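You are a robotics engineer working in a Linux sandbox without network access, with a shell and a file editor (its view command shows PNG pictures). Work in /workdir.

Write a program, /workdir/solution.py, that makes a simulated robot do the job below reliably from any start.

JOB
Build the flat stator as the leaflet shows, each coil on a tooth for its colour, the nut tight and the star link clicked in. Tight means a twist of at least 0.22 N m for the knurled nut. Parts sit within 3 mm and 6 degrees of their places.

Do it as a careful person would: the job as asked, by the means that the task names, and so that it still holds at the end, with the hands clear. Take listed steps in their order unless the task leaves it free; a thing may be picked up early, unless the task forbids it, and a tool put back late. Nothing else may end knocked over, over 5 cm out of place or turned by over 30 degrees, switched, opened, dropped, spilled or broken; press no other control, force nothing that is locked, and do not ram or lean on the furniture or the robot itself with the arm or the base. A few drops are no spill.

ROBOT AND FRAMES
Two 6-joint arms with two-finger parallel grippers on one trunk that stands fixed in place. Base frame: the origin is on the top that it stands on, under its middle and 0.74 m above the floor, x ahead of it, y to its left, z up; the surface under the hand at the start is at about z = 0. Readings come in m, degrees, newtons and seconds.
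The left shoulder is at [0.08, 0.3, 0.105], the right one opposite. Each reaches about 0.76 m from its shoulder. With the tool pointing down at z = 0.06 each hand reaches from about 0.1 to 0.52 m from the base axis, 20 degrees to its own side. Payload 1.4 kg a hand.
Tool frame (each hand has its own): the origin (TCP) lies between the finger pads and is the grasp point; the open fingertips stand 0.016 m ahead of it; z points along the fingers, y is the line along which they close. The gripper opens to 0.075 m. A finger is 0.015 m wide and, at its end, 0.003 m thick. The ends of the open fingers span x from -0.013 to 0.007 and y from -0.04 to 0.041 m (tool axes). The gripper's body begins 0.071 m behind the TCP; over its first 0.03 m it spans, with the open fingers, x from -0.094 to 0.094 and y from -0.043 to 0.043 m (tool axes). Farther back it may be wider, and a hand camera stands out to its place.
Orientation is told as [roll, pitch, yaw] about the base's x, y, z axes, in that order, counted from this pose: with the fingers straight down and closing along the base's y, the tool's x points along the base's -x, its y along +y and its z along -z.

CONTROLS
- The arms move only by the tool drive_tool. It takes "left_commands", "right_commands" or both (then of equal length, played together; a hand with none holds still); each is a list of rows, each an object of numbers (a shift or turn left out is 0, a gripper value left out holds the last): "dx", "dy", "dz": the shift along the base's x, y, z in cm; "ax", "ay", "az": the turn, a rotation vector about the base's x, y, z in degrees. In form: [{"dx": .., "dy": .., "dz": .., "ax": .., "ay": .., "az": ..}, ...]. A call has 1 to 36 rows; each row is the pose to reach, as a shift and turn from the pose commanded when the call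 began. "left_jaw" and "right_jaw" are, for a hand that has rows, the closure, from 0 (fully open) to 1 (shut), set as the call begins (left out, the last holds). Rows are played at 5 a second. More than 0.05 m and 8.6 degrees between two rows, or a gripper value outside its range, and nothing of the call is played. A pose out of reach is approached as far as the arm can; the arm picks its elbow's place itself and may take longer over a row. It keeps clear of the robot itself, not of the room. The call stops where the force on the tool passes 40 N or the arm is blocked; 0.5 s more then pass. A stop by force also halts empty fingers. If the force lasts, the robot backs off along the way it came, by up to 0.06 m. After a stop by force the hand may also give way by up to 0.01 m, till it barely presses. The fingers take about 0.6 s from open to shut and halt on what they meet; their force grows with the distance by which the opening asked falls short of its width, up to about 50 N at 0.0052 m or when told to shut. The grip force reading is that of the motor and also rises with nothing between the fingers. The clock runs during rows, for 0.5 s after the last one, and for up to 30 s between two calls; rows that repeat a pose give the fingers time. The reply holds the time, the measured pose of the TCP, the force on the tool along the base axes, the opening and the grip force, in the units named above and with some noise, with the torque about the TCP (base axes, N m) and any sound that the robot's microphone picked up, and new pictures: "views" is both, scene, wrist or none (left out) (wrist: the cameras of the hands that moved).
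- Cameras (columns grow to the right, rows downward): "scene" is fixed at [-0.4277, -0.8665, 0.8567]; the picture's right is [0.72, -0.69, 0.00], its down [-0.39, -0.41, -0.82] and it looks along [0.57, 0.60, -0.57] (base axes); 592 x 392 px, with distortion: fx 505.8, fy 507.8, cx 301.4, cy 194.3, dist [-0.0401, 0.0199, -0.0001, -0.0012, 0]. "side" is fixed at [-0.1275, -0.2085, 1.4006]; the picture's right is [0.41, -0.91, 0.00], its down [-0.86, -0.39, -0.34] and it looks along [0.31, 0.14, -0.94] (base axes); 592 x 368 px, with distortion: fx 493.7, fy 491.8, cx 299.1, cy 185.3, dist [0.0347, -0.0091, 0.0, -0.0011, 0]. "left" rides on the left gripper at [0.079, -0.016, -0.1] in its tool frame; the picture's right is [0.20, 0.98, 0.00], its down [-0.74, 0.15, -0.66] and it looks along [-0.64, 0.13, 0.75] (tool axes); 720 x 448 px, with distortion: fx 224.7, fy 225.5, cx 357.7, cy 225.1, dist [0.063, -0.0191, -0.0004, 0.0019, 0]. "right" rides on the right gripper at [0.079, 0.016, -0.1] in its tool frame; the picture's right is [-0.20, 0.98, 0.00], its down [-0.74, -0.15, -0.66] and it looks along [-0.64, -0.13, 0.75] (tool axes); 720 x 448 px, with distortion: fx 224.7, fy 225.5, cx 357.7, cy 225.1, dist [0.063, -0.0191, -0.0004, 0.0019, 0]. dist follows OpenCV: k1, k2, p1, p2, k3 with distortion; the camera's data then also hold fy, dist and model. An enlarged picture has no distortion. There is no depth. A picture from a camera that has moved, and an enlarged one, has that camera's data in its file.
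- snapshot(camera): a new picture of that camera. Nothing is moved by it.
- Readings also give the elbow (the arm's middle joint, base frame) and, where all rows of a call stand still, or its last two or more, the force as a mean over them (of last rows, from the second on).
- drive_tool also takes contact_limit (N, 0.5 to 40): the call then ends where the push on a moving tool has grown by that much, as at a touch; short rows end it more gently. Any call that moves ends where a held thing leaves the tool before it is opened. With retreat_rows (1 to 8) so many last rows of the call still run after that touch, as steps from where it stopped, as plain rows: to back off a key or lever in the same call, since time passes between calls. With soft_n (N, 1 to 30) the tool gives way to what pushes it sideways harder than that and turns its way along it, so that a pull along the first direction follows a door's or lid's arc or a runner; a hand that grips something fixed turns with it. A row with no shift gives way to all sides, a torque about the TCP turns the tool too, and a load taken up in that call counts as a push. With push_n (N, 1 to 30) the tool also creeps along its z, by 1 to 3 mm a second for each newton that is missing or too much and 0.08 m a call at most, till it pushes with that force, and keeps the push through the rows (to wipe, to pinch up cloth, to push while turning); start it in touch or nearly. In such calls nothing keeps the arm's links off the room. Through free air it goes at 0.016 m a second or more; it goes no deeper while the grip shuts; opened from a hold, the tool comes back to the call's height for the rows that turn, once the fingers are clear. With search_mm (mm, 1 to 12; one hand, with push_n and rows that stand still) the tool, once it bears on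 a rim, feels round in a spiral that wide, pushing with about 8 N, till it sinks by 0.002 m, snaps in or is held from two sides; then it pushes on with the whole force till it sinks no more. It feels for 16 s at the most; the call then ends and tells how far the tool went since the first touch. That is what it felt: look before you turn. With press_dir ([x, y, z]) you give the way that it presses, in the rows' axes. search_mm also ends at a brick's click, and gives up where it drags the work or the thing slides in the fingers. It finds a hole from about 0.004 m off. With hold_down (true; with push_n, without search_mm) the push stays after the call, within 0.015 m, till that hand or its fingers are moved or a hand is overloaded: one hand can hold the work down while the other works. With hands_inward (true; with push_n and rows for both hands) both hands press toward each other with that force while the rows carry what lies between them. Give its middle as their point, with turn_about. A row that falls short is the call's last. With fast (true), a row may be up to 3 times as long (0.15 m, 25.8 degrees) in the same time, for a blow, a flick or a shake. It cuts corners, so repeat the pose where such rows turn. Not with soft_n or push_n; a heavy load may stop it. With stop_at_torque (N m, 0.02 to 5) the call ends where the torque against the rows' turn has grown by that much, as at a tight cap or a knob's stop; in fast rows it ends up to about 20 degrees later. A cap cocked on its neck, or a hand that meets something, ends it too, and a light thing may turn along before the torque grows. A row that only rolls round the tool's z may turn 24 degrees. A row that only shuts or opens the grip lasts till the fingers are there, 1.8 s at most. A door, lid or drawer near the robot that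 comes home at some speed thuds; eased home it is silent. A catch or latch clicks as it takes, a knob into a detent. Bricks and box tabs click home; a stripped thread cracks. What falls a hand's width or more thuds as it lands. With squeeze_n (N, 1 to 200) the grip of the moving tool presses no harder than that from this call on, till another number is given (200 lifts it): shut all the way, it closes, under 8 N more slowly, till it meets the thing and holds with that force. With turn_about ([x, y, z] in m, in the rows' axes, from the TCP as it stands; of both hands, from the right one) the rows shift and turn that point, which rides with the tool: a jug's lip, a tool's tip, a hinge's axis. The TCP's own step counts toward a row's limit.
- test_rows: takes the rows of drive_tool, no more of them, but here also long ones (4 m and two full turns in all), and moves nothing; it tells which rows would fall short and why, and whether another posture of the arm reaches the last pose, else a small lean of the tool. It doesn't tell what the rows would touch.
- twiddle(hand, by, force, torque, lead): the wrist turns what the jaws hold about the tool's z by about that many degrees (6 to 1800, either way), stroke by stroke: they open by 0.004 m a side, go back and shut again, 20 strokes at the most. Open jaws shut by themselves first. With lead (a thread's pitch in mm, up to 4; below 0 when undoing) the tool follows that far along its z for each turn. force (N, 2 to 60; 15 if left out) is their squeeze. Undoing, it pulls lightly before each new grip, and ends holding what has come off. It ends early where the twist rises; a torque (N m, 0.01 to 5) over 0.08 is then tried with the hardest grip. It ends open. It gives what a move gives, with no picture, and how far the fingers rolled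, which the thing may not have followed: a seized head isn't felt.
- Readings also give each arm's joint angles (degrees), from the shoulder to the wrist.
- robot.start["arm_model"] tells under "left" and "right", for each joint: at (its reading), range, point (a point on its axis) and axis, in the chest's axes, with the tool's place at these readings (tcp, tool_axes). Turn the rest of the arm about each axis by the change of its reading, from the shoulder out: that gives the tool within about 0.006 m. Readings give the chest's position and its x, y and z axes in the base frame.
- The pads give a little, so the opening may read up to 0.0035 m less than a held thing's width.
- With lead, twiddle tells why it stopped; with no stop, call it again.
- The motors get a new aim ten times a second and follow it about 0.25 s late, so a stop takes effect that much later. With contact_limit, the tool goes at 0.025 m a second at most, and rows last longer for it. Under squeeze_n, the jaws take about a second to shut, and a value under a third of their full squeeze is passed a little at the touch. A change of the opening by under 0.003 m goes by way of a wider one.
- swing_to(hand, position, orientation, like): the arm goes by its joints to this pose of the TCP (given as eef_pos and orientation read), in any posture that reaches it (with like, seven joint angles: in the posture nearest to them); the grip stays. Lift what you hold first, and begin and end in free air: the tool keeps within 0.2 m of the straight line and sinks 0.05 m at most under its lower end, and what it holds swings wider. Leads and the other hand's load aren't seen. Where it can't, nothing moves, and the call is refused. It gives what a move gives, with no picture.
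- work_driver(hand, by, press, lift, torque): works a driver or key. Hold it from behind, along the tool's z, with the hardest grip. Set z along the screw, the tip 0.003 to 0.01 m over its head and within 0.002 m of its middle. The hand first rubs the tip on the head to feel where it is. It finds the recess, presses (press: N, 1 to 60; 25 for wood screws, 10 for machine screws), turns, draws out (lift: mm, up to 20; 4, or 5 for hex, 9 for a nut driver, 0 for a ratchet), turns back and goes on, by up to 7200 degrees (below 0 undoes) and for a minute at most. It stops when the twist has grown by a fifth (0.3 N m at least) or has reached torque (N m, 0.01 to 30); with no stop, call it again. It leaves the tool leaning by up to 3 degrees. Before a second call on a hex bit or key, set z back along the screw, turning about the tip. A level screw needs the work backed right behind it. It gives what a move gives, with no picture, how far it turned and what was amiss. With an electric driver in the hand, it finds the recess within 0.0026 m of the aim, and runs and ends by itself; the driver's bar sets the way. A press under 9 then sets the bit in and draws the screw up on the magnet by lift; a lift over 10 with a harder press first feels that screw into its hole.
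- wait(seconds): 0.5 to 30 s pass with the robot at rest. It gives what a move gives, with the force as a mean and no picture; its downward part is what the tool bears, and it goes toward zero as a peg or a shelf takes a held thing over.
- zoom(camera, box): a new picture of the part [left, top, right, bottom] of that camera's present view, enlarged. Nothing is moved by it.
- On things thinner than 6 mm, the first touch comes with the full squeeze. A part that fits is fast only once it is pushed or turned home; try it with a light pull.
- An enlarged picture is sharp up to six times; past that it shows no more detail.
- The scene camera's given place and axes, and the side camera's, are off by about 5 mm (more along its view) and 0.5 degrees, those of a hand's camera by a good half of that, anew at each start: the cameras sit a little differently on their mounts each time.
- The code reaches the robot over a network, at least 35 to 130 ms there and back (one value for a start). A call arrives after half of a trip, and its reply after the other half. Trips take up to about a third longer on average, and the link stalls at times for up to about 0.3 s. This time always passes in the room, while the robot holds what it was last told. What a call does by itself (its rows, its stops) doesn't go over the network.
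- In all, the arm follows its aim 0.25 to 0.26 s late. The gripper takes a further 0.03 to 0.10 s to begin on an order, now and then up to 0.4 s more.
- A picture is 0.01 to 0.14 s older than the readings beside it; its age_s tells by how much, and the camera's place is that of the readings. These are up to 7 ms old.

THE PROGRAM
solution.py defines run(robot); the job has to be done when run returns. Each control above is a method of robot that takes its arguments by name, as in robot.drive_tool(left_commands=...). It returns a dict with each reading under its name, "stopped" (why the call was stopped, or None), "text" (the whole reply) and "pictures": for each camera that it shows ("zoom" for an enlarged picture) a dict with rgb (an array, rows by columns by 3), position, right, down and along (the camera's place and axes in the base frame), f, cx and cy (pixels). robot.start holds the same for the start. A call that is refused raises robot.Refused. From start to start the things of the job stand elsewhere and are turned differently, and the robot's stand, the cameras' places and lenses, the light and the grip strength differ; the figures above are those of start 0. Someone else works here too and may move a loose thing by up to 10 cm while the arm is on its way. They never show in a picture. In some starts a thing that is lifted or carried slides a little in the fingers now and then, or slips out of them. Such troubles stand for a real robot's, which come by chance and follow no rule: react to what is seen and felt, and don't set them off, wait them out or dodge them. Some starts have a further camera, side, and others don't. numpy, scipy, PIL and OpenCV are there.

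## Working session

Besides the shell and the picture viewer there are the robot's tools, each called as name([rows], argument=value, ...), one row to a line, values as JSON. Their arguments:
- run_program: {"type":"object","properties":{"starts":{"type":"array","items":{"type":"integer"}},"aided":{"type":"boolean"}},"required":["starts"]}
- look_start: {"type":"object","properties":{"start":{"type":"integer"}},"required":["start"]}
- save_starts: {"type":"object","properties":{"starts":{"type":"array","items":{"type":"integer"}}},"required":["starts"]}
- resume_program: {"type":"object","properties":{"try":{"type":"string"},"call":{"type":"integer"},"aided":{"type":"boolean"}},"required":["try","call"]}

Start 0 reads:
t: 0.0
left_eef_pos: [0.397, 0.2972, 0.1323]
left_orientation: [-0.3, 0.2, 0.2]
left_force: [-0.7, -0.4, -0.5]
left_ft_torque: [0.0, 0.02, -0.01]
left_width: 0.0749
left_gripper_force: 0.0
left_joint angles: [0.3, 24.9, 0.0, 72.5, 82.8, 89.7, 0.5]
left_elbow: [0.1923, 0.2994, 0.3426]
right_eef_pos: [0.397, -0.2974, 0.1314]
right_orientation: [0.3, 0.1, -0.3]
right_force: [-0.7, -0.3, -0.5]
right_ft_torque: [0.03, 0.03, -0.03]
right_width: 0.0748
right_gripper_force: 0.0
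right_joint angles: [0.2, 24.8, 0.0, 72.9, 82.5, 89.7, 0.5]
right_elbow: [0.1892, -0.3008, 0.3453]
chest position: [0.0001, -0.0001, 0.1049]
chest axes: [[1.0, 0.0, 0.0], [0.0, 1.0, 0.0], [0.0, 0.0, 1.0]]
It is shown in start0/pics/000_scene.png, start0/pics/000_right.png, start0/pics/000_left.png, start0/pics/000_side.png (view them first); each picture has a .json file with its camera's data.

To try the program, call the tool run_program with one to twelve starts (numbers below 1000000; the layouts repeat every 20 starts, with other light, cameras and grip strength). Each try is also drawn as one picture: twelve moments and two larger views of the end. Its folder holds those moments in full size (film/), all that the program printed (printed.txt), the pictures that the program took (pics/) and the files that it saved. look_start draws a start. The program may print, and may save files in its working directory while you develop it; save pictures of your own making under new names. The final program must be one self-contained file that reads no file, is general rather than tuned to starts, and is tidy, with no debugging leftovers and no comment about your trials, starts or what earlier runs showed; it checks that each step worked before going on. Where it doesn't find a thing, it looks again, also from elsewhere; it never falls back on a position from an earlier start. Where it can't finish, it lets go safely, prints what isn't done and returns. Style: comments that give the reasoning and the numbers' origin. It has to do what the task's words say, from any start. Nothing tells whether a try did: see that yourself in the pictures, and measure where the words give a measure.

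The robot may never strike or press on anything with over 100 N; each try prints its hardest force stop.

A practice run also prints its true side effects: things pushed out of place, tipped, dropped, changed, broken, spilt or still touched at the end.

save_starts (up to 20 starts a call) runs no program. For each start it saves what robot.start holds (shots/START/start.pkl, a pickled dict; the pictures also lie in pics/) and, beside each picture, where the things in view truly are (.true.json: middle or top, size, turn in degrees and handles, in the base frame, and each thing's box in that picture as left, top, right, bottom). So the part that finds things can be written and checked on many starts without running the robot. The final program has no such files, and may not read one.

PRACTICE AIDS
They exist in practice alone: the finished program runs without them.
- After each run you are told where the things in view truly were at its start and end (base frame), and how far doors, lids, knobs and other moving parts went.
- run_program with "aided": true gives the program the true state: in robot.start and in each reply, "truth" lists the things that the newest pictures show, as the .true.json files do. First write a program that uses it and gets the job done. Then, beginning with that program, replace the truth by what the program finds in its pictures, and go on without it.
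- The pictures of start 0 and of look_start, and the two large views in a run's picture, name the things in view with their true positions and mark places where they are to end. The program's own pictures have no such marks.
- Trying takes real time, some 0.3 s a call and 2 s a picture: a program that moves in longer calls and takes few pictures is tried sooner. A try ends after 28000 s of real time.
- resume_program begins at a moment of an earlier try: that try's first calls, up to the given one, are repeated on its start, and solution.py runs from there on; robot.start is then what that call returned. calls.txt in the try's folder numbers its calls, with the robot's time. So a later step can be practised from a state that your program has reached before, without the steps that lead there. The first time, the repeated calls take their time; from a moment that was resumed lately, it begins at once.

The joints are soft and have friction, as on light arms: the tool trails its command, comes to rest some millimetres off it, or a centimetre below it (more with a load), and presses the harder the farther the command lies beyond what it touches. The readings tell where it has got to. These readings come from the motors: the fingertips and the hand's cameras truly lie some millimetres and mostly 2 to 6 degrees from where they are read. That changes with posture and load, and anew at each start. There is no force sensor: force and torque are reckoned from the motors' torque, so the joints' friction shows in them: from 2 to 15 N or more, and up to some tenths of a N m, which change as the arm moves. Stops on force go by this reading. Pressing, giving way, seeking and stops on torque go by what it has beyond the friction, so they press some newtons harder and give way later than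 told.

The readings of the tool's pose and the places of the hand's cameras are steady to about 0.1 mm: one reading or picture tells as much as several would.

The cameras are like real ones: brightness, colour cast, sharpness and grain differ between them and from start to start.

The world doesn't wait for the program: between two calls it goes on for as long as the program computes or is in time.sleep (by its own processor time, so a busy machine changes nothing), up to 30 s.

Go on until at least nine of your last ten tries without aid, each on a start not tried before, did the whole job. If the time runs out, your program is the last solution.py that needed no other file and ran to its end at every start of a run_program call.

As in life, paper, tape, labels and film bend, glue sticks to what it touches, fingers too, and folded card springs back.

```bash
cd /workdir; ls -laR . | head -50; cat start0/pics/*.json; nproc; free -g
```

```text
.:
total 16
drwxr-xr-x  4 agent agent 4096 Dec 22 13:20 .
drwxr-xr-x 22 root  root  4096 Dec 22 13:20 ..
drwxr-xr-x  2 agent agent 4096 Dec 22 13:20 pics
drwxr-xr-x  3 agent agent 4096 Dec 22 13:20 start0

./pics:
total 8
drwxr-xr-x 2 agent agent 4096 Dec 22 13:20 .
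drwxr-xr-x 4 agent agent 4096 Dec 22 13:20 ..

./start0:
total 12
drwxr-xr-x 3 agent agent 4096 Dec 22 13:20 .
drwxr-xr-x 4 agent agent 4096 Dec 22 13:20 ..
drwxr-xr-x 2 agent agent 4096 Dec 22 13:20 pics

./start0/pics:
total 1328
drwxr-xr-x 2 agent agent   4096 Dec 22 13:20 .
drwxr-xr-x 3 agent agent   4096 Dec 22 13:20 ..
-rw-r--r-- 1 agent agent    276 Jan  1  1970 000_left.json
-rw-r--r-- 1 agent agent 375442 Jan  1  1970 000_left.png
-rw-r--r-- 1 agent agent    274 Jan  1  1970 000_right.json
-rw-r--r-- 1 agent agent 360903 Jan  1  1970 000_right.png
-rw-r--r-- 1 agent agent    278 Jan  1  1970 000_scene.json
-rw-r--r-- 1 agent agent 304069 Jan  1  1970 000_scene.png
-rw-r--r-- 1 agent agent    276 Jan  1  1970 000_side.json
-rw-r--r-- 1 agent agent 283699 Jan  1  1970 000_side.png
{"position": [0.319, 0.2803, 0.2332], "right": [-0.2071, 0.9784, -0.0045], "down": [0.7406, 0.1598, 0.6527], "along": [0.6393, 0.1318, -0.7576], "f": 224.7, "cx": 357.7, "cy": 225.1, "fy": 225.5, "dist": [0.063, -0.0191, -0.0004, 0.0019, 0], "model": "radial", "age_s": 0.024}{"position": [0.3187, -0.282, 0.233], "right": [0.2084, 0.9781, 0.004], "down": [0.7387, -0.1601, 0.6548], "along": [0.641, -0.1336, -0.7558], "f": 224.7, "cx": 357.7, "cy": 225.1, "fy": 225.5, "dist": [0.063, -0.0191, -0.0004, 0.0019, 0], "model": "radial", "age_s": 0.015}{"position": [-0.4277, -0.8665, 0.8567], "right": [0.725, -0.6887, 0.0], "down": [-0.3923, -0.413, -0.8219], "along": [0.5661, 0.5959, -0.5696], "f": 505.8, "cx": 301.4, "cy": 194.3, "fy": 507.8, "dist": [-0.0401, 0.0199, -0.0001, -0.0012, 0], "model": "radial", "age_s": 0.109}{"position": [-0.1275, -0.2085, 1.4006], "right": [0.4111, -0.9116, 0.0], "down": [-0.8574, -0.3867, -0.3396], "along": [0.3096, 0.1396, -0.9406], "f": 493.7, "cx": 299.1, "cy":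 185.3, "fy": 491.8, "dist": [0.0347, -0.0091, 0.0, -0.0011, 0], "model": "radial", "age_s": 0.067}2
               total        used        free      shared  buff/cache   available
Mem:               3           0           3           0           0           3
Swap:              0           0           0
```

View /workdir/start0/pics/000_scene.png

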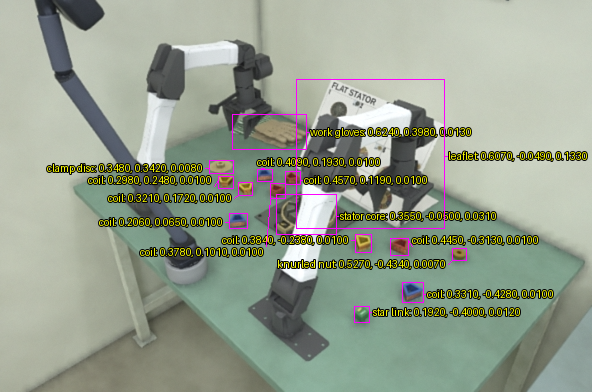

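View /workdir/start0/pics/000_right.png

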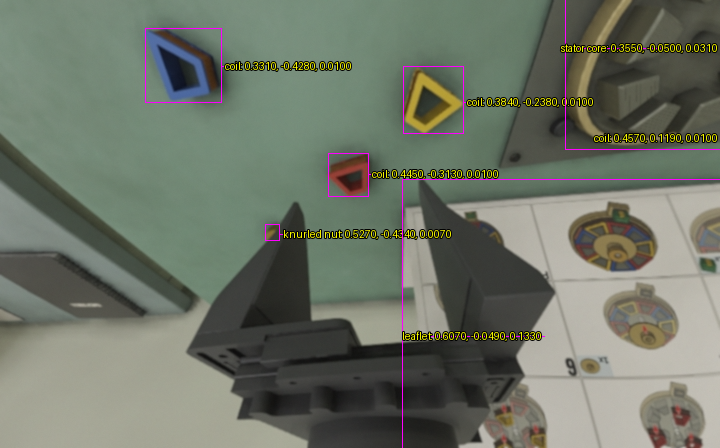

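View /workdir/start0/pics/000_left.png

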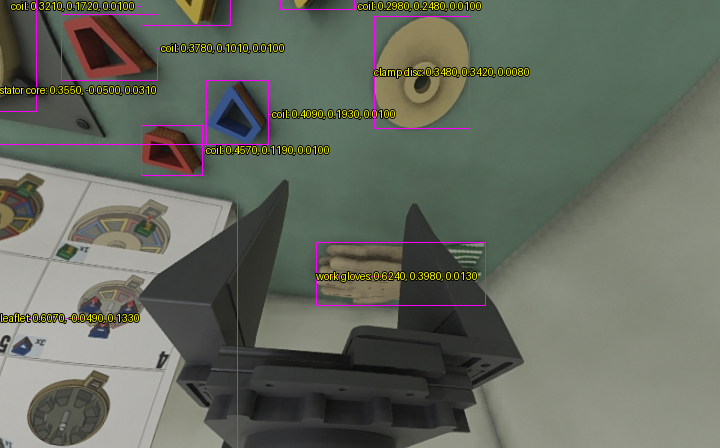

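View /workdir/start0/pics/000_side.png

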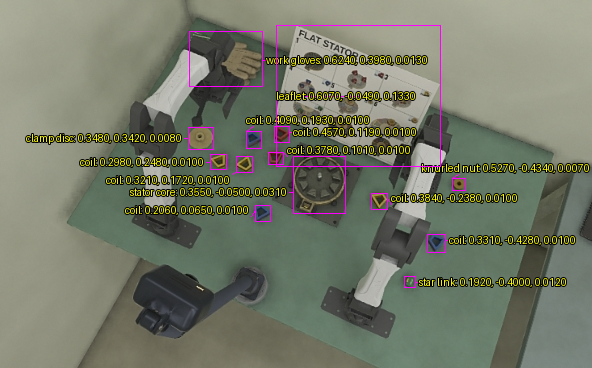

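save_starts(starts=[0,1,2,3,4,5,6,7,8,9,10,11,12,13,14,15,16,17,18,19])

```text
shots/0: start.pkl, pics/000_scene.true.json, pics/000_right.true.json, pics/000_left.true.json, pics/000_side.true.json
shots/1: start.pkl, pics/000_scene.true.json, pics/000_right.true.json, pics/000_left.true.json, pics/000_side.true.json
shots/2: start.pkl, pics/000_scene.true.json, pics/000_right.true.json, pics/000_left.true.json, pics/000_side.true.json
shots/3: start.pkl, pics/000_scene.true.json, pics/000_right.true.json, pics/000_left.true.json, pics/000_side.true.json
shots/4: start.pkl, pics/000_scene.true.json, pics/000_right.true.json, pics/000_left.true.json, pics/000_side.true.json
shots/5: start.pkl, pics/000_scene.true.json, pics/000_right.true.json, pics/000_left.true.json, pics/000_side.true.json
shots/6: start.pkl, pics/000_scene.true.json, pics/000_right.true.json, pics/000_left.true.json, pics/000_side.true.json
shots/7: start.pkl, pics/000_scene.true.json, pics/000_right.true.json, pics/000_left.true.json, pics/000_side.true.json
shots/8: start.pkl, pics/000_scene.true.json, pics/000_right.true.json, pics/000_left.true.json, pics/000_side.true.json
shots/9: start.pkl, pics/000_scene.true.json, pics/000_right.true.json, pics/000_left.true.json, pics/000_side.true.json
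shots/10: start.pkl, pics/000_scene.true.json, pics/000_right.true.json, pics/000_left.true.json, pics/000_side.true.json
shots/11: start.pkl, pics/000_scene.true.json, pics/000_right.true.json, pics/000_left.true.json, pics/000_side.true.json
shots/12: start.pkl, pics/000_scene.true.json, pics/000_right.true.json, pics/000_left.true.json, pics/000_side.true.json
shots/13: start.pkl, pics/000_scene.true.json, pics/000_right.true.json, pics/000_left.true.json, pics/000_side.true.json
shots/14: start.pkl, pics/000_scene.true.json, pics/000_right.true.json, pics/000_left.true.json, pics/000_side.true.json
shots/15: start.pkl, pics/000_scene.true.json, pics/000_right.true.json, pics/000_left.true.json, pics/000_side.true.json
shots/16: start.pkl, pics/000_scene.true.json, pics/000_right.true.json, pics/000_left.true.json, pics/000_side.true.json
shots/17: start.pkl, pics/000_scene.true.json, pics/000_right.true.json, pics/000_left.true.json, pics/000_side.true.json
shots/18: start.pkl, pics/000_scene.true.json, pics/000_right.true.json, pics/000_left.true.json, pics/000_side.true.json
shots/19: start.pkl, pics/000_scene.true.json, pics/000_right.true.json, pics/000_left.true.json, pics/000_side.true.json
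```

```bash
cd /workdir; ls -la shots/0 shots/0/pics; cat shots/0/pics/000_scene.true.json; echo; python3 -c "
import pickle
s=pickle.load(open('shots/0/start.pkl','rb'))
for k,v in s.items():
    if k=='pictures':
        for c,p in v.items():
            print(c,{a:(b.shape if a=='rgb' else b) for a,b in p.items()})
    else: print(k,repr(v))
"; python3 -c "
import cv2,numpy,scipy,PIL,sys;print(sys.version,cv2.__version__,numpy.__version__,scipy.__version__,PIL.__version__)"; pip list 2>/dev/null
```

```text
shots/0:
total 3228
drwxr-xr-x  3 agent agent    4096 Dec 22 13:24 .
drwxr-xr-x 22 agent agent    4096 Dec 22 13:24 ..
drwxr-xr-x  2 agent agent    4096 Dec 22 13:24 pics
-rw-r--r--  1 agent agent 3290555 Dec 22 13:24 start.pkl

shots/0/pics:
total 1340
drwxr-xr-x 2 agent agent   4096 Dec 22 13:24 .
drwxr-xr-x 3 agent agent   4096 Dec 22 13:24 ..
-rw-r--r-- 1 agent agent    276 Jan  1  1970 000_left.json
-rw-r--r-- 1 agent agent 382668 Jan  1  1970 000_left.png
-rw-r--r-- 1 agent agent   2313 Jan  1  1970 000_left.true.json
-rw-r--r-- 1 agent agent    274 Jan  1  1970 000_right.json
-rw-r--r-- 1 agent agent 368781 Jan  1  1970 000_right.png
-rw-r--r-- 1 agent agent   2262 Jan  1  1970 000_right.true.json
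-rw-r--r-- 1 agent agent    278 Jan  1  1970 000_scene.json
-rw-r--r-- 1 agent agent 292164 Jan  1  1970 000_scene.png
-rw-r--r-- 1 agent agent   2495 Jan  1  1970 000_scene.true.json
-rw-r--r-- 1 agent agent    276 Jan  1  1970 000_side.json
-rw-r--r-- 1 agent agent 275102 Jan  1  1970 000_side.png
-rw-r--r-- 1 agent agent   2464 Jan  1  1970 000_side.true.json
{"time_s": 0.0, "things": [{"name": "coil", "centre": [0.457, 0.119, 0.01], "size": [0.034, 0.047, 0.02], "yaw": -5.0, "tilt": 0, "foot_top_z": [0.0, 0.02], "box": [285, 171, 300, 184]}, {"name": "coil", "centre": [0.384, -0.238, 0.01], "size": [0.034, 0.047, 0.02], "yaw": 142.0, "tilt": 0, "foot_top_z": [0.0, 0.02], "box": [355, 234, 371, 252]}, {"name": "coil", "centre": [0.409, 0.193, 0.01], "size": [0.034, 0.047, 0.02], "yaw": -126.0, "tilt": 0, "foot_top_z": [0.0, 0.02], "box": [257, 169, 272, 181]}, {"name": "coil", "centre": [0.445, -0.313, 0.01], "size": [0.034, 0.047, 0.02], "yaw": -169.0, "tilt": 0, "foot_top_z": [0.0, 0.02], "box": [390, 238, 408, 255]}, {"name": "coil", "centre": [0.321, 0.172, 0.01], "size": [0.034, 0.047, 0.02], "yaw": 63.0, "tilt": 0, "foot_top_z": [0.0, 0.02], "box": [238, 182, 252, 195]}, {"name": "coil", "centre": [0.206, 0.065, 0.01], "size": [0.034, 0.047, 0.02], "yaw": -125.0, "tilt": 0, "foot_top_z": [0.0, 0.02], "box": [229, 213, 247, 228]}, {"name": "coil", "centre": [0.378, 0.101, 0.01], "size": [0.034, 0.047, 0.02], "yaw": 19.0, "tilt": 0, "foot_top_z": [0.0, 0.02], "box": [270, 183, 285, 198]}, {"name": "coil", "centre": [0.298, 0.248, 0.01], "size": [0.034, 0.047, 0.02], "yaw": 46.0, "tilt": 0, "foot_top_z": [0.0, 0.02], "box": [218, 176, 233, 188]}, {"name": "coil", "centre": [0.331, -0.428, 0.01], "size": [0.034, 0.047, 0.02], "yaw": -108.0, "tilt": 0, "foot_top_z":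 [0.0, 0.02], "box": [402, 282, 423, 302]}, {"name": "clamp disc", "centre": [0.348, 0.342, 0.008], "size": [0.076, 0.076, 0.015], "yaw": 23.0, "tilt": 0, "foot_top_z": [0.0, 0.015], "box": [209, 160, 233, 173]}, {"name": "knurled nut", "centre": [0.527, -0.434, 0.007], "size": [0.034, 0.034, 0.014], "yaw": 43.0, "tilt": 0, "foot_top_z": [0.0, 0.014], "box": [452, 248, 466, 260]}, {"name": "star link", "centre": [0.192, -0.4, 0.012], "size": [0.026, 0.02, 0.024], "yaw": 178.0, "tilt": 0, "foot_top_z": [0.0, 0.024], "box": [354, 306, 369, 322]}, {"name": "stator core", "centre": [0.355, -0.05, 0.031], "size": [0.154, 0.181, 0.054], "yaw": -90.0, "tilt": 0, "foot_top_z": [0.004, 0.059], "box": [276, 194, 336, 234]}, {"name": "work gloves", "centre": [0.624, 0.398, 0.013], "size": [0.27, 0.161, 0.026], "yaw": -82.0, "tilt": 0, "foot_top_z": [0.0, 0.026], "box": [232, 114, 306, 149]}, {"name": "leaflet", "centre": [0.607, -0.049, 0.133], "size": [0.42, 0.193, 0.265], "yaw": -92.0, "tilt": 0, "foot_top_z": [0.0, 0.265], "box": [296, 79, 444, 228]}]}
stopped None
text 't: 0.0\nleft_eef_pos: [0.397, 0.2972, 0.1323]\nleft_orientation: [-0.3, 0.2, 0.2]\nleft_force: [-0.7, -0.4, -0.5]\nleft_ft_torque: [0.0, 0.02, -0.01]\nleft_width: 0.0749\nleft_gripper_force: 0.0\nleft_joint angles: [0.3, 24.9, 0.0, 72.5, 82.8, 89.7, 0.5]\nleft_elbow: [0.1923, 0.2994, 0.3426]\nright_eef_pos: [0.397, -0.2974, 0.1314]\nright_orientation: [0.3, 0.1, -0.3]\nright_force: [-0.7, -0.3, -0.5]\nright_ft_torque: [0.03, 0.03, -0.03]\nright_width: 0.0748\nright_gripper_force: 0.0\nright_joint angles: [0.2, 24.8, 0.0, 72.9, 82.5, 89.7, 0.5]\nright_elbow: [0.1892, -0.3008, 0.3453]\nchest position: [0.0001, -0.0001, 0.1049]\nchest axes: [[1.0, 0.0, 0.0], [0.0, 1.0, 0.0], [0.0, 0.0, 1.0]]'
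t 0.0
left_eef_pos [0.397, 0.2972, 0.1323]
left_orientation [-0.3, 0.2, 0.2]
left_force [-0.7, -0.4, -0.5]
left_ft_torque [0.0, 0.02, -0.01]
left_width 0.0749
left_gripper_force 0.0
left_joint angles [0.3, 24.9, 0.0, 72.5, 82.8, 89.7, 0.5]
left_elbow [0.1923, 0.2994, 0.3426]
right_eef_pos [0.397, -0.2974, 0.1314]
right_orientation [0.3, 0.1, -0.3]
right_force [-0.7, -0.3, -0.5]
right_ft_torque [0.03, 0.03, -0.03]
right_width 0.0748
right_gripper_force 0.0
right_joint angles [0.2, 24.8, 0.0, 72.9, 82.5, 89.7, 0.5]
right_elbow [0.1892, -0.3008, 0.3453]
chest position [0.0001, -0.0001, 0.1049]
chest axes [[1.0, 0.0, 0.0], [0.0, 1.0, 0.0], [0.0, 0.0, 1.0]]
scene {'position': array([-0.4277, -0.8665,  0.8567]), 'right': array([ 0.725 , -0.6887,  0.    ]), 'down': array([-0.3923, -0.413 , -0.8219]), 'along': array([ 0.5661,  0.5959, -0.5696]), 'f': 505.8, 'cx': 301.4, 'cy': 194.3, 'fy': 507.8, 'dist': array([-0.0401,  0.0199, -0.0001, -0.0012,  0.    ]), 'model': 'radial', 'age_s': 0.109, 'rgb': (392, 592, 3)}
right {'position': array([ 0.3187, -0.282 ,  0.233 ]), 'right': array([0.2084, 0.9781, 0.004 ]), 'down': array([ 0.7387, -0.1601,  0.6548]), 'along': array([ 0.641 , -0.1336, -0.7558]), 'f': 224.7, 'cx': 357.7, 'cy': 225.1, 'fy': 225.5, 'dist': array([ 0.063 , -0.0191, -0.0004,  0.0019,  0.    ]), 'model': 'radial', 'age_s': 0.015, 'rgb': (448, 720, 3)}
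left {'position': array([0.319 , 0.2803, 0.2332]), 'right': array([-0.2071,  0.9784, -0.0045]), 'down': array([0.7406, 0.1598, 0.6527]), 'along': array([ 0.6393,  0.1318, -0.7576]), 'f': 224.7, 'cx': 357.7, 'cy': 225.1, 'fy': 225.5, 'dist': array([ 0.063 , -0.0191, -0.0004,  0.0019,  0.    ]), 'model': 'radial', 'age_s': 0.024, 'rgb': (448, 720, 3)}
side {'position': array([-0.1275, -0.2085,  1.4006]), 'right': array([ 0.4111, -0.9116,  0.    ]), 'down': array([-0.8574, -0.3867, -0.3396]), 'along': array([ 0.3096,  0.1396, -0.9406]), 'f': 493.7, 'cx': 299.1, 'cy': 185.3, 'fy': 491.8, 'dist': array([ 0.0347, -0.0091,  0.    , -0.0011,  0.    ]), 'model': 'radial', 'age_s': 0.067, 'rgb': (368, 592, 3)}
arm_model {'left': {'at': [0.27, 24.94, 0.0, 72.46, 82.84, 89.72, 0.5], 'range': [[-148.0, 173.0], [-88.0, 118.0], [0.0, 0.0], [2.0, 175.0], [-88.0, 88.0], [2.0, 178.0], [-118.0, 118.0]], 'point': [[0.06, 0.3, -0.0409], [0.08, 0.2999, 0.0], [0.08, 0.2999, 0.0], [0.1913, 0.2994, 0.2394], [0.442, 0.2982, 0.2673], [0.4812, 0.298, 0.1932], [0.4415, 0.298, 0.158]], 'axis': [[0.0, 0.0, -1.0], [0.0047, 1.0, 0.0], [0.0, 0.0, 0.0], [0.0047, 1.0, 0.0], [0.0047, 1.0, 0.0], [1.0, -0.0047, -0.0043], [0.0043, 0.0048, 1.0]], 'slides': [False, False, False, False, False, False, False], 'tcp': [0.397, 0.2972, 0.0272], 'tool_axes': [[-1.0, -0.0041, 0.0043], [-0.0041, 1.0, -0.0048], [-0.0043, -0.0048, -1.0]]}, 'right': {'at': [0.21, 24.78, 0.0, 72.87, 82.46, 89.7, 0.52], 'range': [[-148.0, 173.0], [-88.0, 118.0], [0.0, 0.0], [2.0, 175.0], [-88.0, 88.0], [2.0, 178.0], [-118.0, 118.0]], 'point': [[0.06, -0.3, -0.0409], [0.08, -0.2999, 0.0], [0.08, -0.2999, 0.0], [0.1907, -0.2995, 0.2397], [0.4415, -0.2986, 0.2666], [0.4808, -0.2985, 0.1925], [0.4413, -0.2984, 0.1573]], 'axis': [[0.0, 0.0, 1.0],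 [-0.0036, 1.0, 0.0], [0.0, 0.0, 0.0], [-0.0036, 1.0, 0.0], [-0.0036, 1.0, 0.0], [-1.0, -0.0036, 0.0019], [-0.0019, 0.0053, -1.0]], 'slides': [False, False, False, False, False, False, False], 'tcp': [0.397, -0.2975, 0.0264], 'tool_axes': [[-1.0, 0.0055, 0.0019], [0.0055, 1.0, 0.0053], [-0.0019, 0.0053, -1.0]]}}
3.13.15 (main, Aug  5 2026, 12:25:43) [GCC 15.3.0] 4.12.0 2.3.5 1.16.1 12.3.0
```

```bash
cd /workdir; mkdir -p dev; cat > dev/layouts.py <<'E'
import json,glob,numpy as np,cv2,os
def things(s):
    T={}
    for f in glob.glob(f'/workdir/shots/{s}/pics/*.true.json'):
        for t in json.load(open(f))['things']:
            T[(t['name'],tuple(t['centre']))]=t
    return list(T.values())
if __name__=='__main__':
  for s in range(20):
    T=things(s)
    print('---',s,len(T), json.load(open(f'/workdir/shots/{s}/pics/000_scene.json'))['position'],json.load(open(f'/workdir/shots/{s}/pics/000_side.json'))['position'])
    print('  coils',[ (t['centre'][0],t['centre'][1]) for t in T if t['name']=='coil'], set(tuple(t['size']) for t in T if t['name']=='coil'))
    for t in T:
        if t['name']!='coil': print('  ',t['name'],t['centre'],t['size'],t['yaw'])
E
python3 dev/layouts.py
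python3 -c "
import cv2,numpy as np
for cam in ['scene','side']:
  for k in range(2):
    ims=[cv2.resize(cv2.imread(f'shots/{s}/pics/000_{cam}.png'),(592,380)) for s in range(k*10,k*10+10)]
    ims+= [ims[0]*0]*2
    cv2.imwrite(f'dev/m_{cam}{k}.png',np.vstack([np.hstack(ims[i*3:i*3+3]) for i in range(4)]))
"
```

```text
--- 0 15 [-0.4277, -0.8665, 0.8567] [-0.1275, -0.2085, 1.4006]
  coils [(0.457, 0.119), (0.384, -0.238), (0.409, 0.193), (0.445, -0.313), (0.321, 0.172), (0.206, 0.065), (0.378, 0.101), (0.298, 0.248), (0.331, -0.428)] {(0.034, 0.047, 0.02)}
   clamp disc [0.348, 0.342, 0.008] [0.076, 0.076, 0.015] 23.0
   knurled nut [0.527, -0.434, 0.007] [0.034, 0.034, 0.014] 43.0
   star link [0.192, -0.4, 0.012] [0.026, 0.02, 0.024] 178.0
   stator core [0.355, -0.05, 0.031] [0.154, 0.181, 0.054] -90.0
   work gloves [0.624, 0.398, 0.013] [0.27, 0.161, 0.026] -82.0
   leaflet [0.607, -0.049, 0.133] [0.42, 0.193, 0.265] -92.0
--- 1 15 [-0.1731, 0.4625, 0.9604] [0.0432, -0.1145, 1.1091]
  coils [(0.128, 0.224), (0.327, -0.122), (0.32, 0.295), (0.469, -0.116), (0.175, 0.11), (0.397, -0.346), (0.251, 0.367), (0.49, 0.149), (0.188, -0.244)] {(0.034, 0.047, 0.02)}
   clamp disc [0.417, 0.448, 0.008] [0.076, 0.076, 0.015] 68.0
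   knurled nut [0.404, -0.153, 0.007] [0.034, 0.034, 0.014] -4.0
   star link [0.55, -0.214, 0.012] [0.026, 0.02, 0.024] 99.0
   stator core [0.355, 0.05, 0.031] [0.154, 0.181, 0.054] -90.0
   work gloves [0.624, 0.498, 0.013] [0.27, 0.161, 0.026] -82.0
   leaflet [0.632, 0.05, 0.133] [0.42, 0.193, 0.265] -90.0
--- 2 15 [-0.2657, 0.4146, 0.8976] [0.4313, 0.0587, 1.0392]
  coils [(0.074, 0.127), (0.134, -0.233), (0.208, 0.294), (0.21, -0.342), (0.11, -0.027), (0.33, -0.2), (0.354, 0.094), (0.396, -0.053), (0.219, -0.209)] {(0.034, 0.047, 0.02)}
   clamp disc [0.352, 0.356, 0.008] [0.076, 0.076, 0.015] -28.0
   knurled nut [0.316, -0.339, 0.007] [0.034, 0.034, 0.014] 0.0
   star link [0.372, -0.263, 0.012] [0.026, 0.02, 0.024] 176.0
   work gloves [0.524, 0.398, 0.013] [0.27, 0.161, 0.026] -82.0
   leaflet [0.536, -0.034, 0.133] [0.42, 0.193, 0.265] -90.0
   stator core [0.255, -0.05, 0.031] [0.154, 0.181, 0.054] -90.0
--- 3 15 [-0.223, -0.7586, 0.7224] [-0.013, 0.2063, 1.049]
  coils [(0.382, 0.065), (0.275, -0.259), (0.292, 0.175), (0.373, -0.267), (0.389, 0.173), (0.374, -0.474), (0.09, 0.139), (0.455, 0.209), (0.154, -0.347)] {(0.034, 0.047, 0.02)}
   clamp disc [0.176, -0.043, 0.008] [0.076, 0.076, 0.015] 39.0
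   knurled nut [0.453, -0.398, 0.007] [0.034, 0.034, 0.014] 100.0
   star link [0.433, -0.317, 0.012] [0.026, 0.02, 0.024] -15.0
   stator core [0.355, -0.1, 0.031] [0.154, 0.181, 0.054] -90.0
   work gloves [0.624, 0.348, 0.013] [0.27, 0.161, 0.026] -82.0
   leaflet [0.596, -0.086, 0.133] [0.42, 0.193, 0.265] -87.0
--- 4 15 [0.0547, -0.6775, 0.9477] [-0.1514, -0.2882, 1.4417]
  coils [(0.163, 0.056), (0.411, -0.263), (0.471, 0.247), (0.591, -0.44), (0.233, 0.043), (0.161, -0.386), (0.417, 0.079), (0.36, 0.176), (0.516, -0.345)] {(0.034, 0.047, 0.02)}
   clamp disc [0.246, 0.225, 0.008] [0.076, 0.076, 0.015] 138.0
   knurled nut [0.369, -0.44, 0.007] [0.034, 0.034, 0.014] -57.0
   star link [0.426, -0.393, 0.012] [0.026, 0.02, 0.024] -111.0
   stator core [0.355, -0.1, 0.031] [0.154, 0.181, 0.054] -90.0
   work gloves [0.624, 0.348, 0.013] [0.27, 0.161, 0.026] -82.0
   leaflet [0.627, -0.084, 0.133] [0.42, 0.193, 0.265] -88.0
--- 5 15 [-0.3163, -0.4656, 1.2164] [-0.1066, 0.1585, 1.4386]
  coils [(0.271, 0.2), (0.446, -0.092), (0.314, 0.347), (0.163, -0.088), (0.477, 0.195), (0.5, 0.025), (0.48, 0.483), (0.353, 0.468), (0.222, -0.218)] {(0.034, 0.047, 0.02)}
   clamp disc [0.371, 0.25, 0.008] [0.076, 0.076, 0.015] 155.0
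   knurled nut [0.374, -0.148, 0.007] [0.034, 0.034, 0.014] -103.0
   star link [0.45, -0.283, 0.012] [0.026, 0.02, 0.024] -40.0
   stator core [0.355, 0.05, 0.031] [0.154, 0.181, 0.054] -90.0
   work gloves [0.624, 0.498, 0.013] [0.27, 0.161, 0.026] -82.0
   leaflet [0.632, 0.05, 0.133] [0.42, 0.193, 0.265] -90.0
--- 6 15 [-0.4753, -0.8883, 0.7982] [0.0122, 0.1663, 1.0842]
  coils [(0.431, 0.186), (0.124, 0.06), (0.141, 0.357), (0.313, -0.375), (0.395, 0.252), (0.196, -0.246), (0.124, 0.208), (0.291, 0.261), (0.404, -0.233)] {(0.034, 0.047, 0.02)}
   clamp disc [0.316, 0.399, 0.008] [0.076, 0.076, 0.015] -85.0
   knurled nut [0.363, -0.134, 0.007] [0.034, 0.034, 0.014] -73.0
   star link [0.359, -0.298, 0.012] [0.026, 0.02, 0.024] 123.0
   stator core [0.305, 0.05, 0.031] [0.154, 0.181, 0.054] -90.0
   leaflet [0.58, 0.067, 0.133] [0.42, 0.193, 0.265] -90.0
   work gloves [0.574, 0.498, 0.013] [0.27, 0.161, 0.026] -82.0
--- 7 15 [-0.3801, -0.6611, 1.0609] [-0.049, -0.2027, 1.411]
  coils [(0.304, 0.261), (0.241, -0.27), (0.489, -0.027), (0.411, -0.404), (0.125, 0.216), (0.474, -0.225), (0.438, 0.213), (0.219, 0.153), (0.192, 0.031)] {(0.034, 0.047, 0.02)}
   clamp disc [0.376, 0.39, 0.008] [0.076, 0.076, 0.015] 144.0
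   knurled nut [0.384, -0.15, 0.007] [0.034, 0.034, 0.014] 131.0
   star link [0.398, -0.275, 0.012] [0.026, 0.02, 0.024] 136.0
   work gloves [0.624, 0.448, 0.013] [0.27, 0.161, 0.026] -82.0
   stator core [0.355, 0.0, 0.031] [0.154, 0.181, 0.054] -90.0
   leaflet [0.63, -0.014, 0.133] [0.42, 0.193, 0.265] -90.0
--- 8 15 [-0.2244, -0.7029, 0.7549] [-0.0732, 0.0477, 1.0521]
  coils [(0.361, 0.267), (0.438, -0.15), (0.113, 0.024), (0.262, -0.305), (0.437, 0.02), (0.255, 0.008), (0.117, 0.158), (0.36, 0.026), (0.151, -0.26)] {(0.034, 0.047, 0.02)}
   clamp disc [0.404, 0.137, 0.008] [0.076, 0.076, 0.015] 120.0
   knurled nut [0.268, -0.495, 0.007] [0.034, 0.034, 0.014] -92.0
   star link [0.337, -0.393, 0.012] [0.026, 0.02, 0.024] -140.0
   leaflet [0.575, -0.213, 0.133] [0.42, 0.193, 0.265] -90.0
   stator core [0.305, -0.15, 0.031] [0.154, 0.181, 0.054] -90.0
   work gloves [0.574, 0.298, 0.013] [0.27, 0.161, 0.026] -82.0
--- 9 15 [-0.0796, 0.4192, 0.9546] [0.3037, -0.2135, 1.132]
  coils [(0.212, -0.105), (0.501, -0.422), (0.132, 0.116), (0.614, -0.332), (0.268, 0.033), (0.136, -0.218), (0.136, -0.052), (0.393, 0.058), (0.418, -0.295)] {(0.034, 0.047, 0.02)}
   clamp disc [0.305, 0.305, 0.008] [0.076, 0.076, 0.015] 137.0
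   knurled nut [0.377, -0.427, 0.007] [0.034, 0.034, 0.014] -57.0
   star link [0.492, -0.16, 0.012] [0.026, 0.02, 0.024] -48.0
   stator core [0.355, -0.1, 0.031] [0.154, 0.181, 0.054] -90.0
   work gloves [0.624, 0.348, 0.013] [0.27, 0.161, 0.026] -82.0
   leaflet [0.628, -0.077, 0.133] [0.42, 0.193, 0.265] -89.0
--- 10 15 [-0.307, -0.5066, 0.6425] [0.031, -0.0604, 1.0464]
  coils [(0.153, 0.225), (0.021, -0.125), (0.373, 0.207), (0.127, -0.179), (0.301, 0.418), (0.324, -0.237), (0.269, 0.328), (0.14, -0.021), (0.392, -0.11)] {(0.034, 0.047, 0.02)}
   clamp disc [0.383, 0.318, 0.008] [0.076, 0.076, 0.015] -7.0
   knurled nut [0.238, -0.113, 0.007] [0.034, 0.034, 0.014] 94.0
   star link [0.306, -0.146, 0.012] [0.026, 0.02, 0.024] -23.0
   leaflet [0.57, 0.077, 0.133] [0.42, 0.193, 0.265] -87.0
   stator core [0.305, 0.05, 0.031] [0.154, 0.181, 0.054] -90.0
   work gloves [0.574, 0.498, 0.013] [0.27, 0.161, 0.026] -82.0
--- 11 15 [-0.0572, 0.0346, 1.3675] [0.4428, 0.0854, 1.0404]
  coils [(0.491, -0.086), (0.448, -0.296), (0.136, 0.073), (0.46, -0.366), (0.366, 0.046), (0.201, -0.096), (0.294, 0.084), (0.061, 0.133), (0.229, -0.458)] {(0.034, 0.047, 0.02)}
   clamp disc [0.415, 0.256, 0.008] [0.076, 0.076, 0.015] 121.0
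   knurled nut [0.315, -0.321, 0.007] [0.034, 0.034, 0.014] 145.0
   star link [0.204, -0.196, 0.012] [0.026, 0.02, 0.024] 48.0
   stator core [0.355, -0.1, 0.031] [0.154, 0.181, 0.054] -90.0
   work gloves [0.624, 0.348, 0.013] [0.27, 0.161, 0.026] -82.0
   leaflet [0.634, -0.095, 0.133] [0.42, 0.193, 0.265] -90.0
--- 12 15 [-0.2297, 0.4277, 0.8384] [0.0522, -0.0613, 1.078]
  coils [(0.161, 0.221), (0.087, -0.107), (0.157, 0.048), (0.398, -0.202), (0.376, 0.134), (0.319, -0.159), (0.246, 0.373), (0.413, 0.222), (0.483, -0.237)] {(0.034, 0.047, 0.02)}
   clamp disc [0.346, 0.362, 0.008] [0.076, 0.076, 0.015] 173.0
   knurled nut [0.314, -0.316, 0.007] [0.034, 0.034, 0.014] 146.0
   star link [0.3, -0.425, 0.012] [0.026, 0.02, 0.024] -88.0
   work gloves [0.624, 0.448, 0.013] [0.27, 0.161, 0.026] -82.0
   stator core [0.355, 0.0, 0.031] [0.154, 0.181, 0.054] -90.0
   leaflet [0.632, 0.0, 0.133] [0.42, 0.193, 0.265] -90.0
--- 13 15 [-0.3081, -0.7109, 1.1834] [-0.1332, -0.1312, 1.4316]
  coils [(0.172, -0.051), (0.191, -0.224), (0.18, 0.045), (0.518, -0.418), (0.397, 0.328), (0.291, -0.398), (0.203, 0.151), (0.398, 0.245), (0.432, -0.44)] {(0.034, 0.047, 0.02)}
   clamp disc [0.258, 0.275, 0.008] [0.076, 0.076, 0.015] -153.0
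   knurled nut [0.32, -0.483, 0.007] [0.034, 0.034, 0.014] 110.0
   star link [0.32, -0.241, 0.012] [0.026, 0.02, 0.024] -54.0
   stator core [0.355, -0.1, 0.031] [0.154, 0.181, 0.054] -90.0
   work gloves [0.624, 0.348, 0.013] [0.27, 0.161, 0.026] -82.0
   leaflet [0.591, -0.089, 0.133] [0.42, 0.193, 0.265] -96.0
--- 14 15 [-0.4421, -1.2876, 1.0056] [0.0182, -0.0342, 1.0155]
  coils [(0.212, 0.028), (0.16, -0.103), (0.311, 0.078), (0.261, -0.277), (0.5, -0.002), (0.209, -0.437), (0.411, 0.217), (0.138, -0.036), (0.477, -0.334)] {(0.034, 0.047, 0.02)}
   clamp disc [0.444, 0.114, 0.008] [0.076, 0.076, 0.015] 51.0
   knurled nut [0.169, -0.301, 0.007] [0.034, 0.034, 0.014] -10.0
   star link [0.254, -0.337, 0.012] [0.026, 0.02, 0.024] -76.0
   stator core [0.355, -0.1, 0.031] [0.154, 0.181, 0.054] -90.0
   work gloves [0.624, 0.348, 0.013] [0.27, 0.161, 0.026] -82.0
   leaflet [0.632, -0.1, 0.133] [0.42, 0.193, 0.265] -90.0
--- 15 15 [-0.0886, -0.0041, 0.6288] [0.3755, -0.175, 1.1399]
  coils [(0.322, 0.112), (0.516, -0.454), (0.209, 0.179), (0.303, -0.421), (0.35, 0.274), (0.202, -0.25), (0.431, 0.069), (0.164, 0.004), (0.531, -0.384)] {(0.034, 0.047, 0.02)}
   clamp disc [0.452, 0.323, 0.008] [0.076, 0.076, 0.015] 48.0
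   knurled nut [0.448, -0.256, 0.007] [0.034, 0.034, 0.014] 6.0
   star link [0.307, -0.263, 0.012] [0.026, 0.02, 0.024] 43.0
   stator core [0.355, -0.1, 0.031] [0.154, 0.181, 0.054] -90.0
   work gloves [0.624, 0.348, 0.013] [0.27, 0.161, 0.026] -82.0
   leaflet [0.6, -0.082, 0.133] [0.42, 0.193, 0.265] -86.0
--- 16 15 [0.3561, -1.1094, 0.825] [-0.0682, 0.1086, 1.0403]
  coils [(0.218, -0.165), (0.164, -0.239), (0.311, 0.085), (0.375, -0.244), (0.244, 0.184), (0.156, -0.056), (0.34, 0.147), (0.209, 0.088), (0.33, -0.315)] {(0.034, 0.047, 0.02)}
   clamp disc [0.247, 0.292, 0.008] [0.076, 0.076, 0.015] -80.0
   knurled nut [0.508, -0.336, 0.007] [0.034, 0.034, 0.014] -12.0
   star link [0.456, -0.355, 0.012] [0.026, 0.02, 0.024] -55.0
   stator core [0.355, -0.1, 0.031] [0.154, 0.181, 0.054] -90.0
   work gloves [0.624, 0.348, 0.013] [0.27, 0.161, 0.026] -82.0
   leaflet [0.586, -0.065, 0.133] [0.42, 0.193, 0.265] -91.0
--- 17 15 [-0.2685, -0.457, 0.6939] [-0.0873, -0.0797, 1.3523]
  coils [(0.311, 0.288), (0.169, -0.043), (0.237, 0.321), (0.17, -0.212), (0.45, 0.218), (0.291, -0.152), (0.207, 0.222), (0.345, 0.17), (0.404, -0.259)] {(0.034, 0.047, 0.02)}
   clamp disc [0.439, 0.324, 0.008] [0.076, 0.076, 0.015] -76.0
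   knurled nut [0.493, 0.073, 0.007] [0.034, 0.034, 0.014] -163.0
   star link [0.465, -0.168, 0.012] [0.026, 0.02, 0.024] -179.0
   work gloves [0.624, 0.448, 0.013] [0.27, 0.161, 0.026] -82.0
   stator core [0.355, 0.0, 0.031] [0.154, 0.181, 0.054] -90.0
   leaflet [0.632, 0.0, 0.133] [0.42, 0.193, 0.265] -90.0
--- 18 15 [-0.204, -0.8204, 1.1522] [0.0383, 0.1687, 1.0591]
  coils [(0.143, 0.254), (0.345, -0.455), (0.438, 0.093), (0.291, -0.279), (0.338, 0.182), (0.179, -0.142), (0.442, 0.236), (0.221, 0.111), (0.486, -0.396)] {(0.034, 0.047, 0.02)}
   clamp disc [0.31, 0.093, 0.008] [0.076, 0.076, 0.015] -2.0
   knurled nut [0.392, -0.302, 0.007] [0.034, 0.034, 0.014] -146.0
   star link [0.12, -0.149, 0.012] [0.026, 0.02, 0.024] -12.0
   stator core [0.355, -0.1, 0.031] [0.154, 0.181, 0.054] -90.0
   work gloves [0.624, 0.348, 0.013] [0.27, 0.161, 0.026] -82.0
   leaflet [0.612, -0.061, 0.133] [0.42, 0.193, 0.265] -86.0
--- 19 15 [0.5522, -0.5618, 0.9651] [-0.0581, 0.0976, 1.071]
  coils [(0.18, -0.062), (0.62, -0.364), (0.322, 0.294), (0.464, -0.258), (0.353, 0.218), (0.366, -0.462), (0.137, 0.133), (0.344, 0.097), (0.404, -0.329)] {(0.034, 0.047, 0.02)}
   clamp disc [0.459, 0.234, 0.008] [0.076, 0.076, 0.015] 85.0
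   knurled nut [0.184, -0.239, 0.007] [0.034, 0.034, 0.014] -138.0
   star link [0.452, -0.397, 0.012] [0.026, 0.02, 0.024] -50.0
   stator core [0.355, -0.1, 0.031] [0.154, 0.181, 0.054] -90.0
   work gloves [0.624, 0.348, 0.013] [0.27, 0.161, 0.026] -82.0
   leaflet [0.621, -0.073, 0.133] [0.42, 0.193, 0.265] -89.0
```

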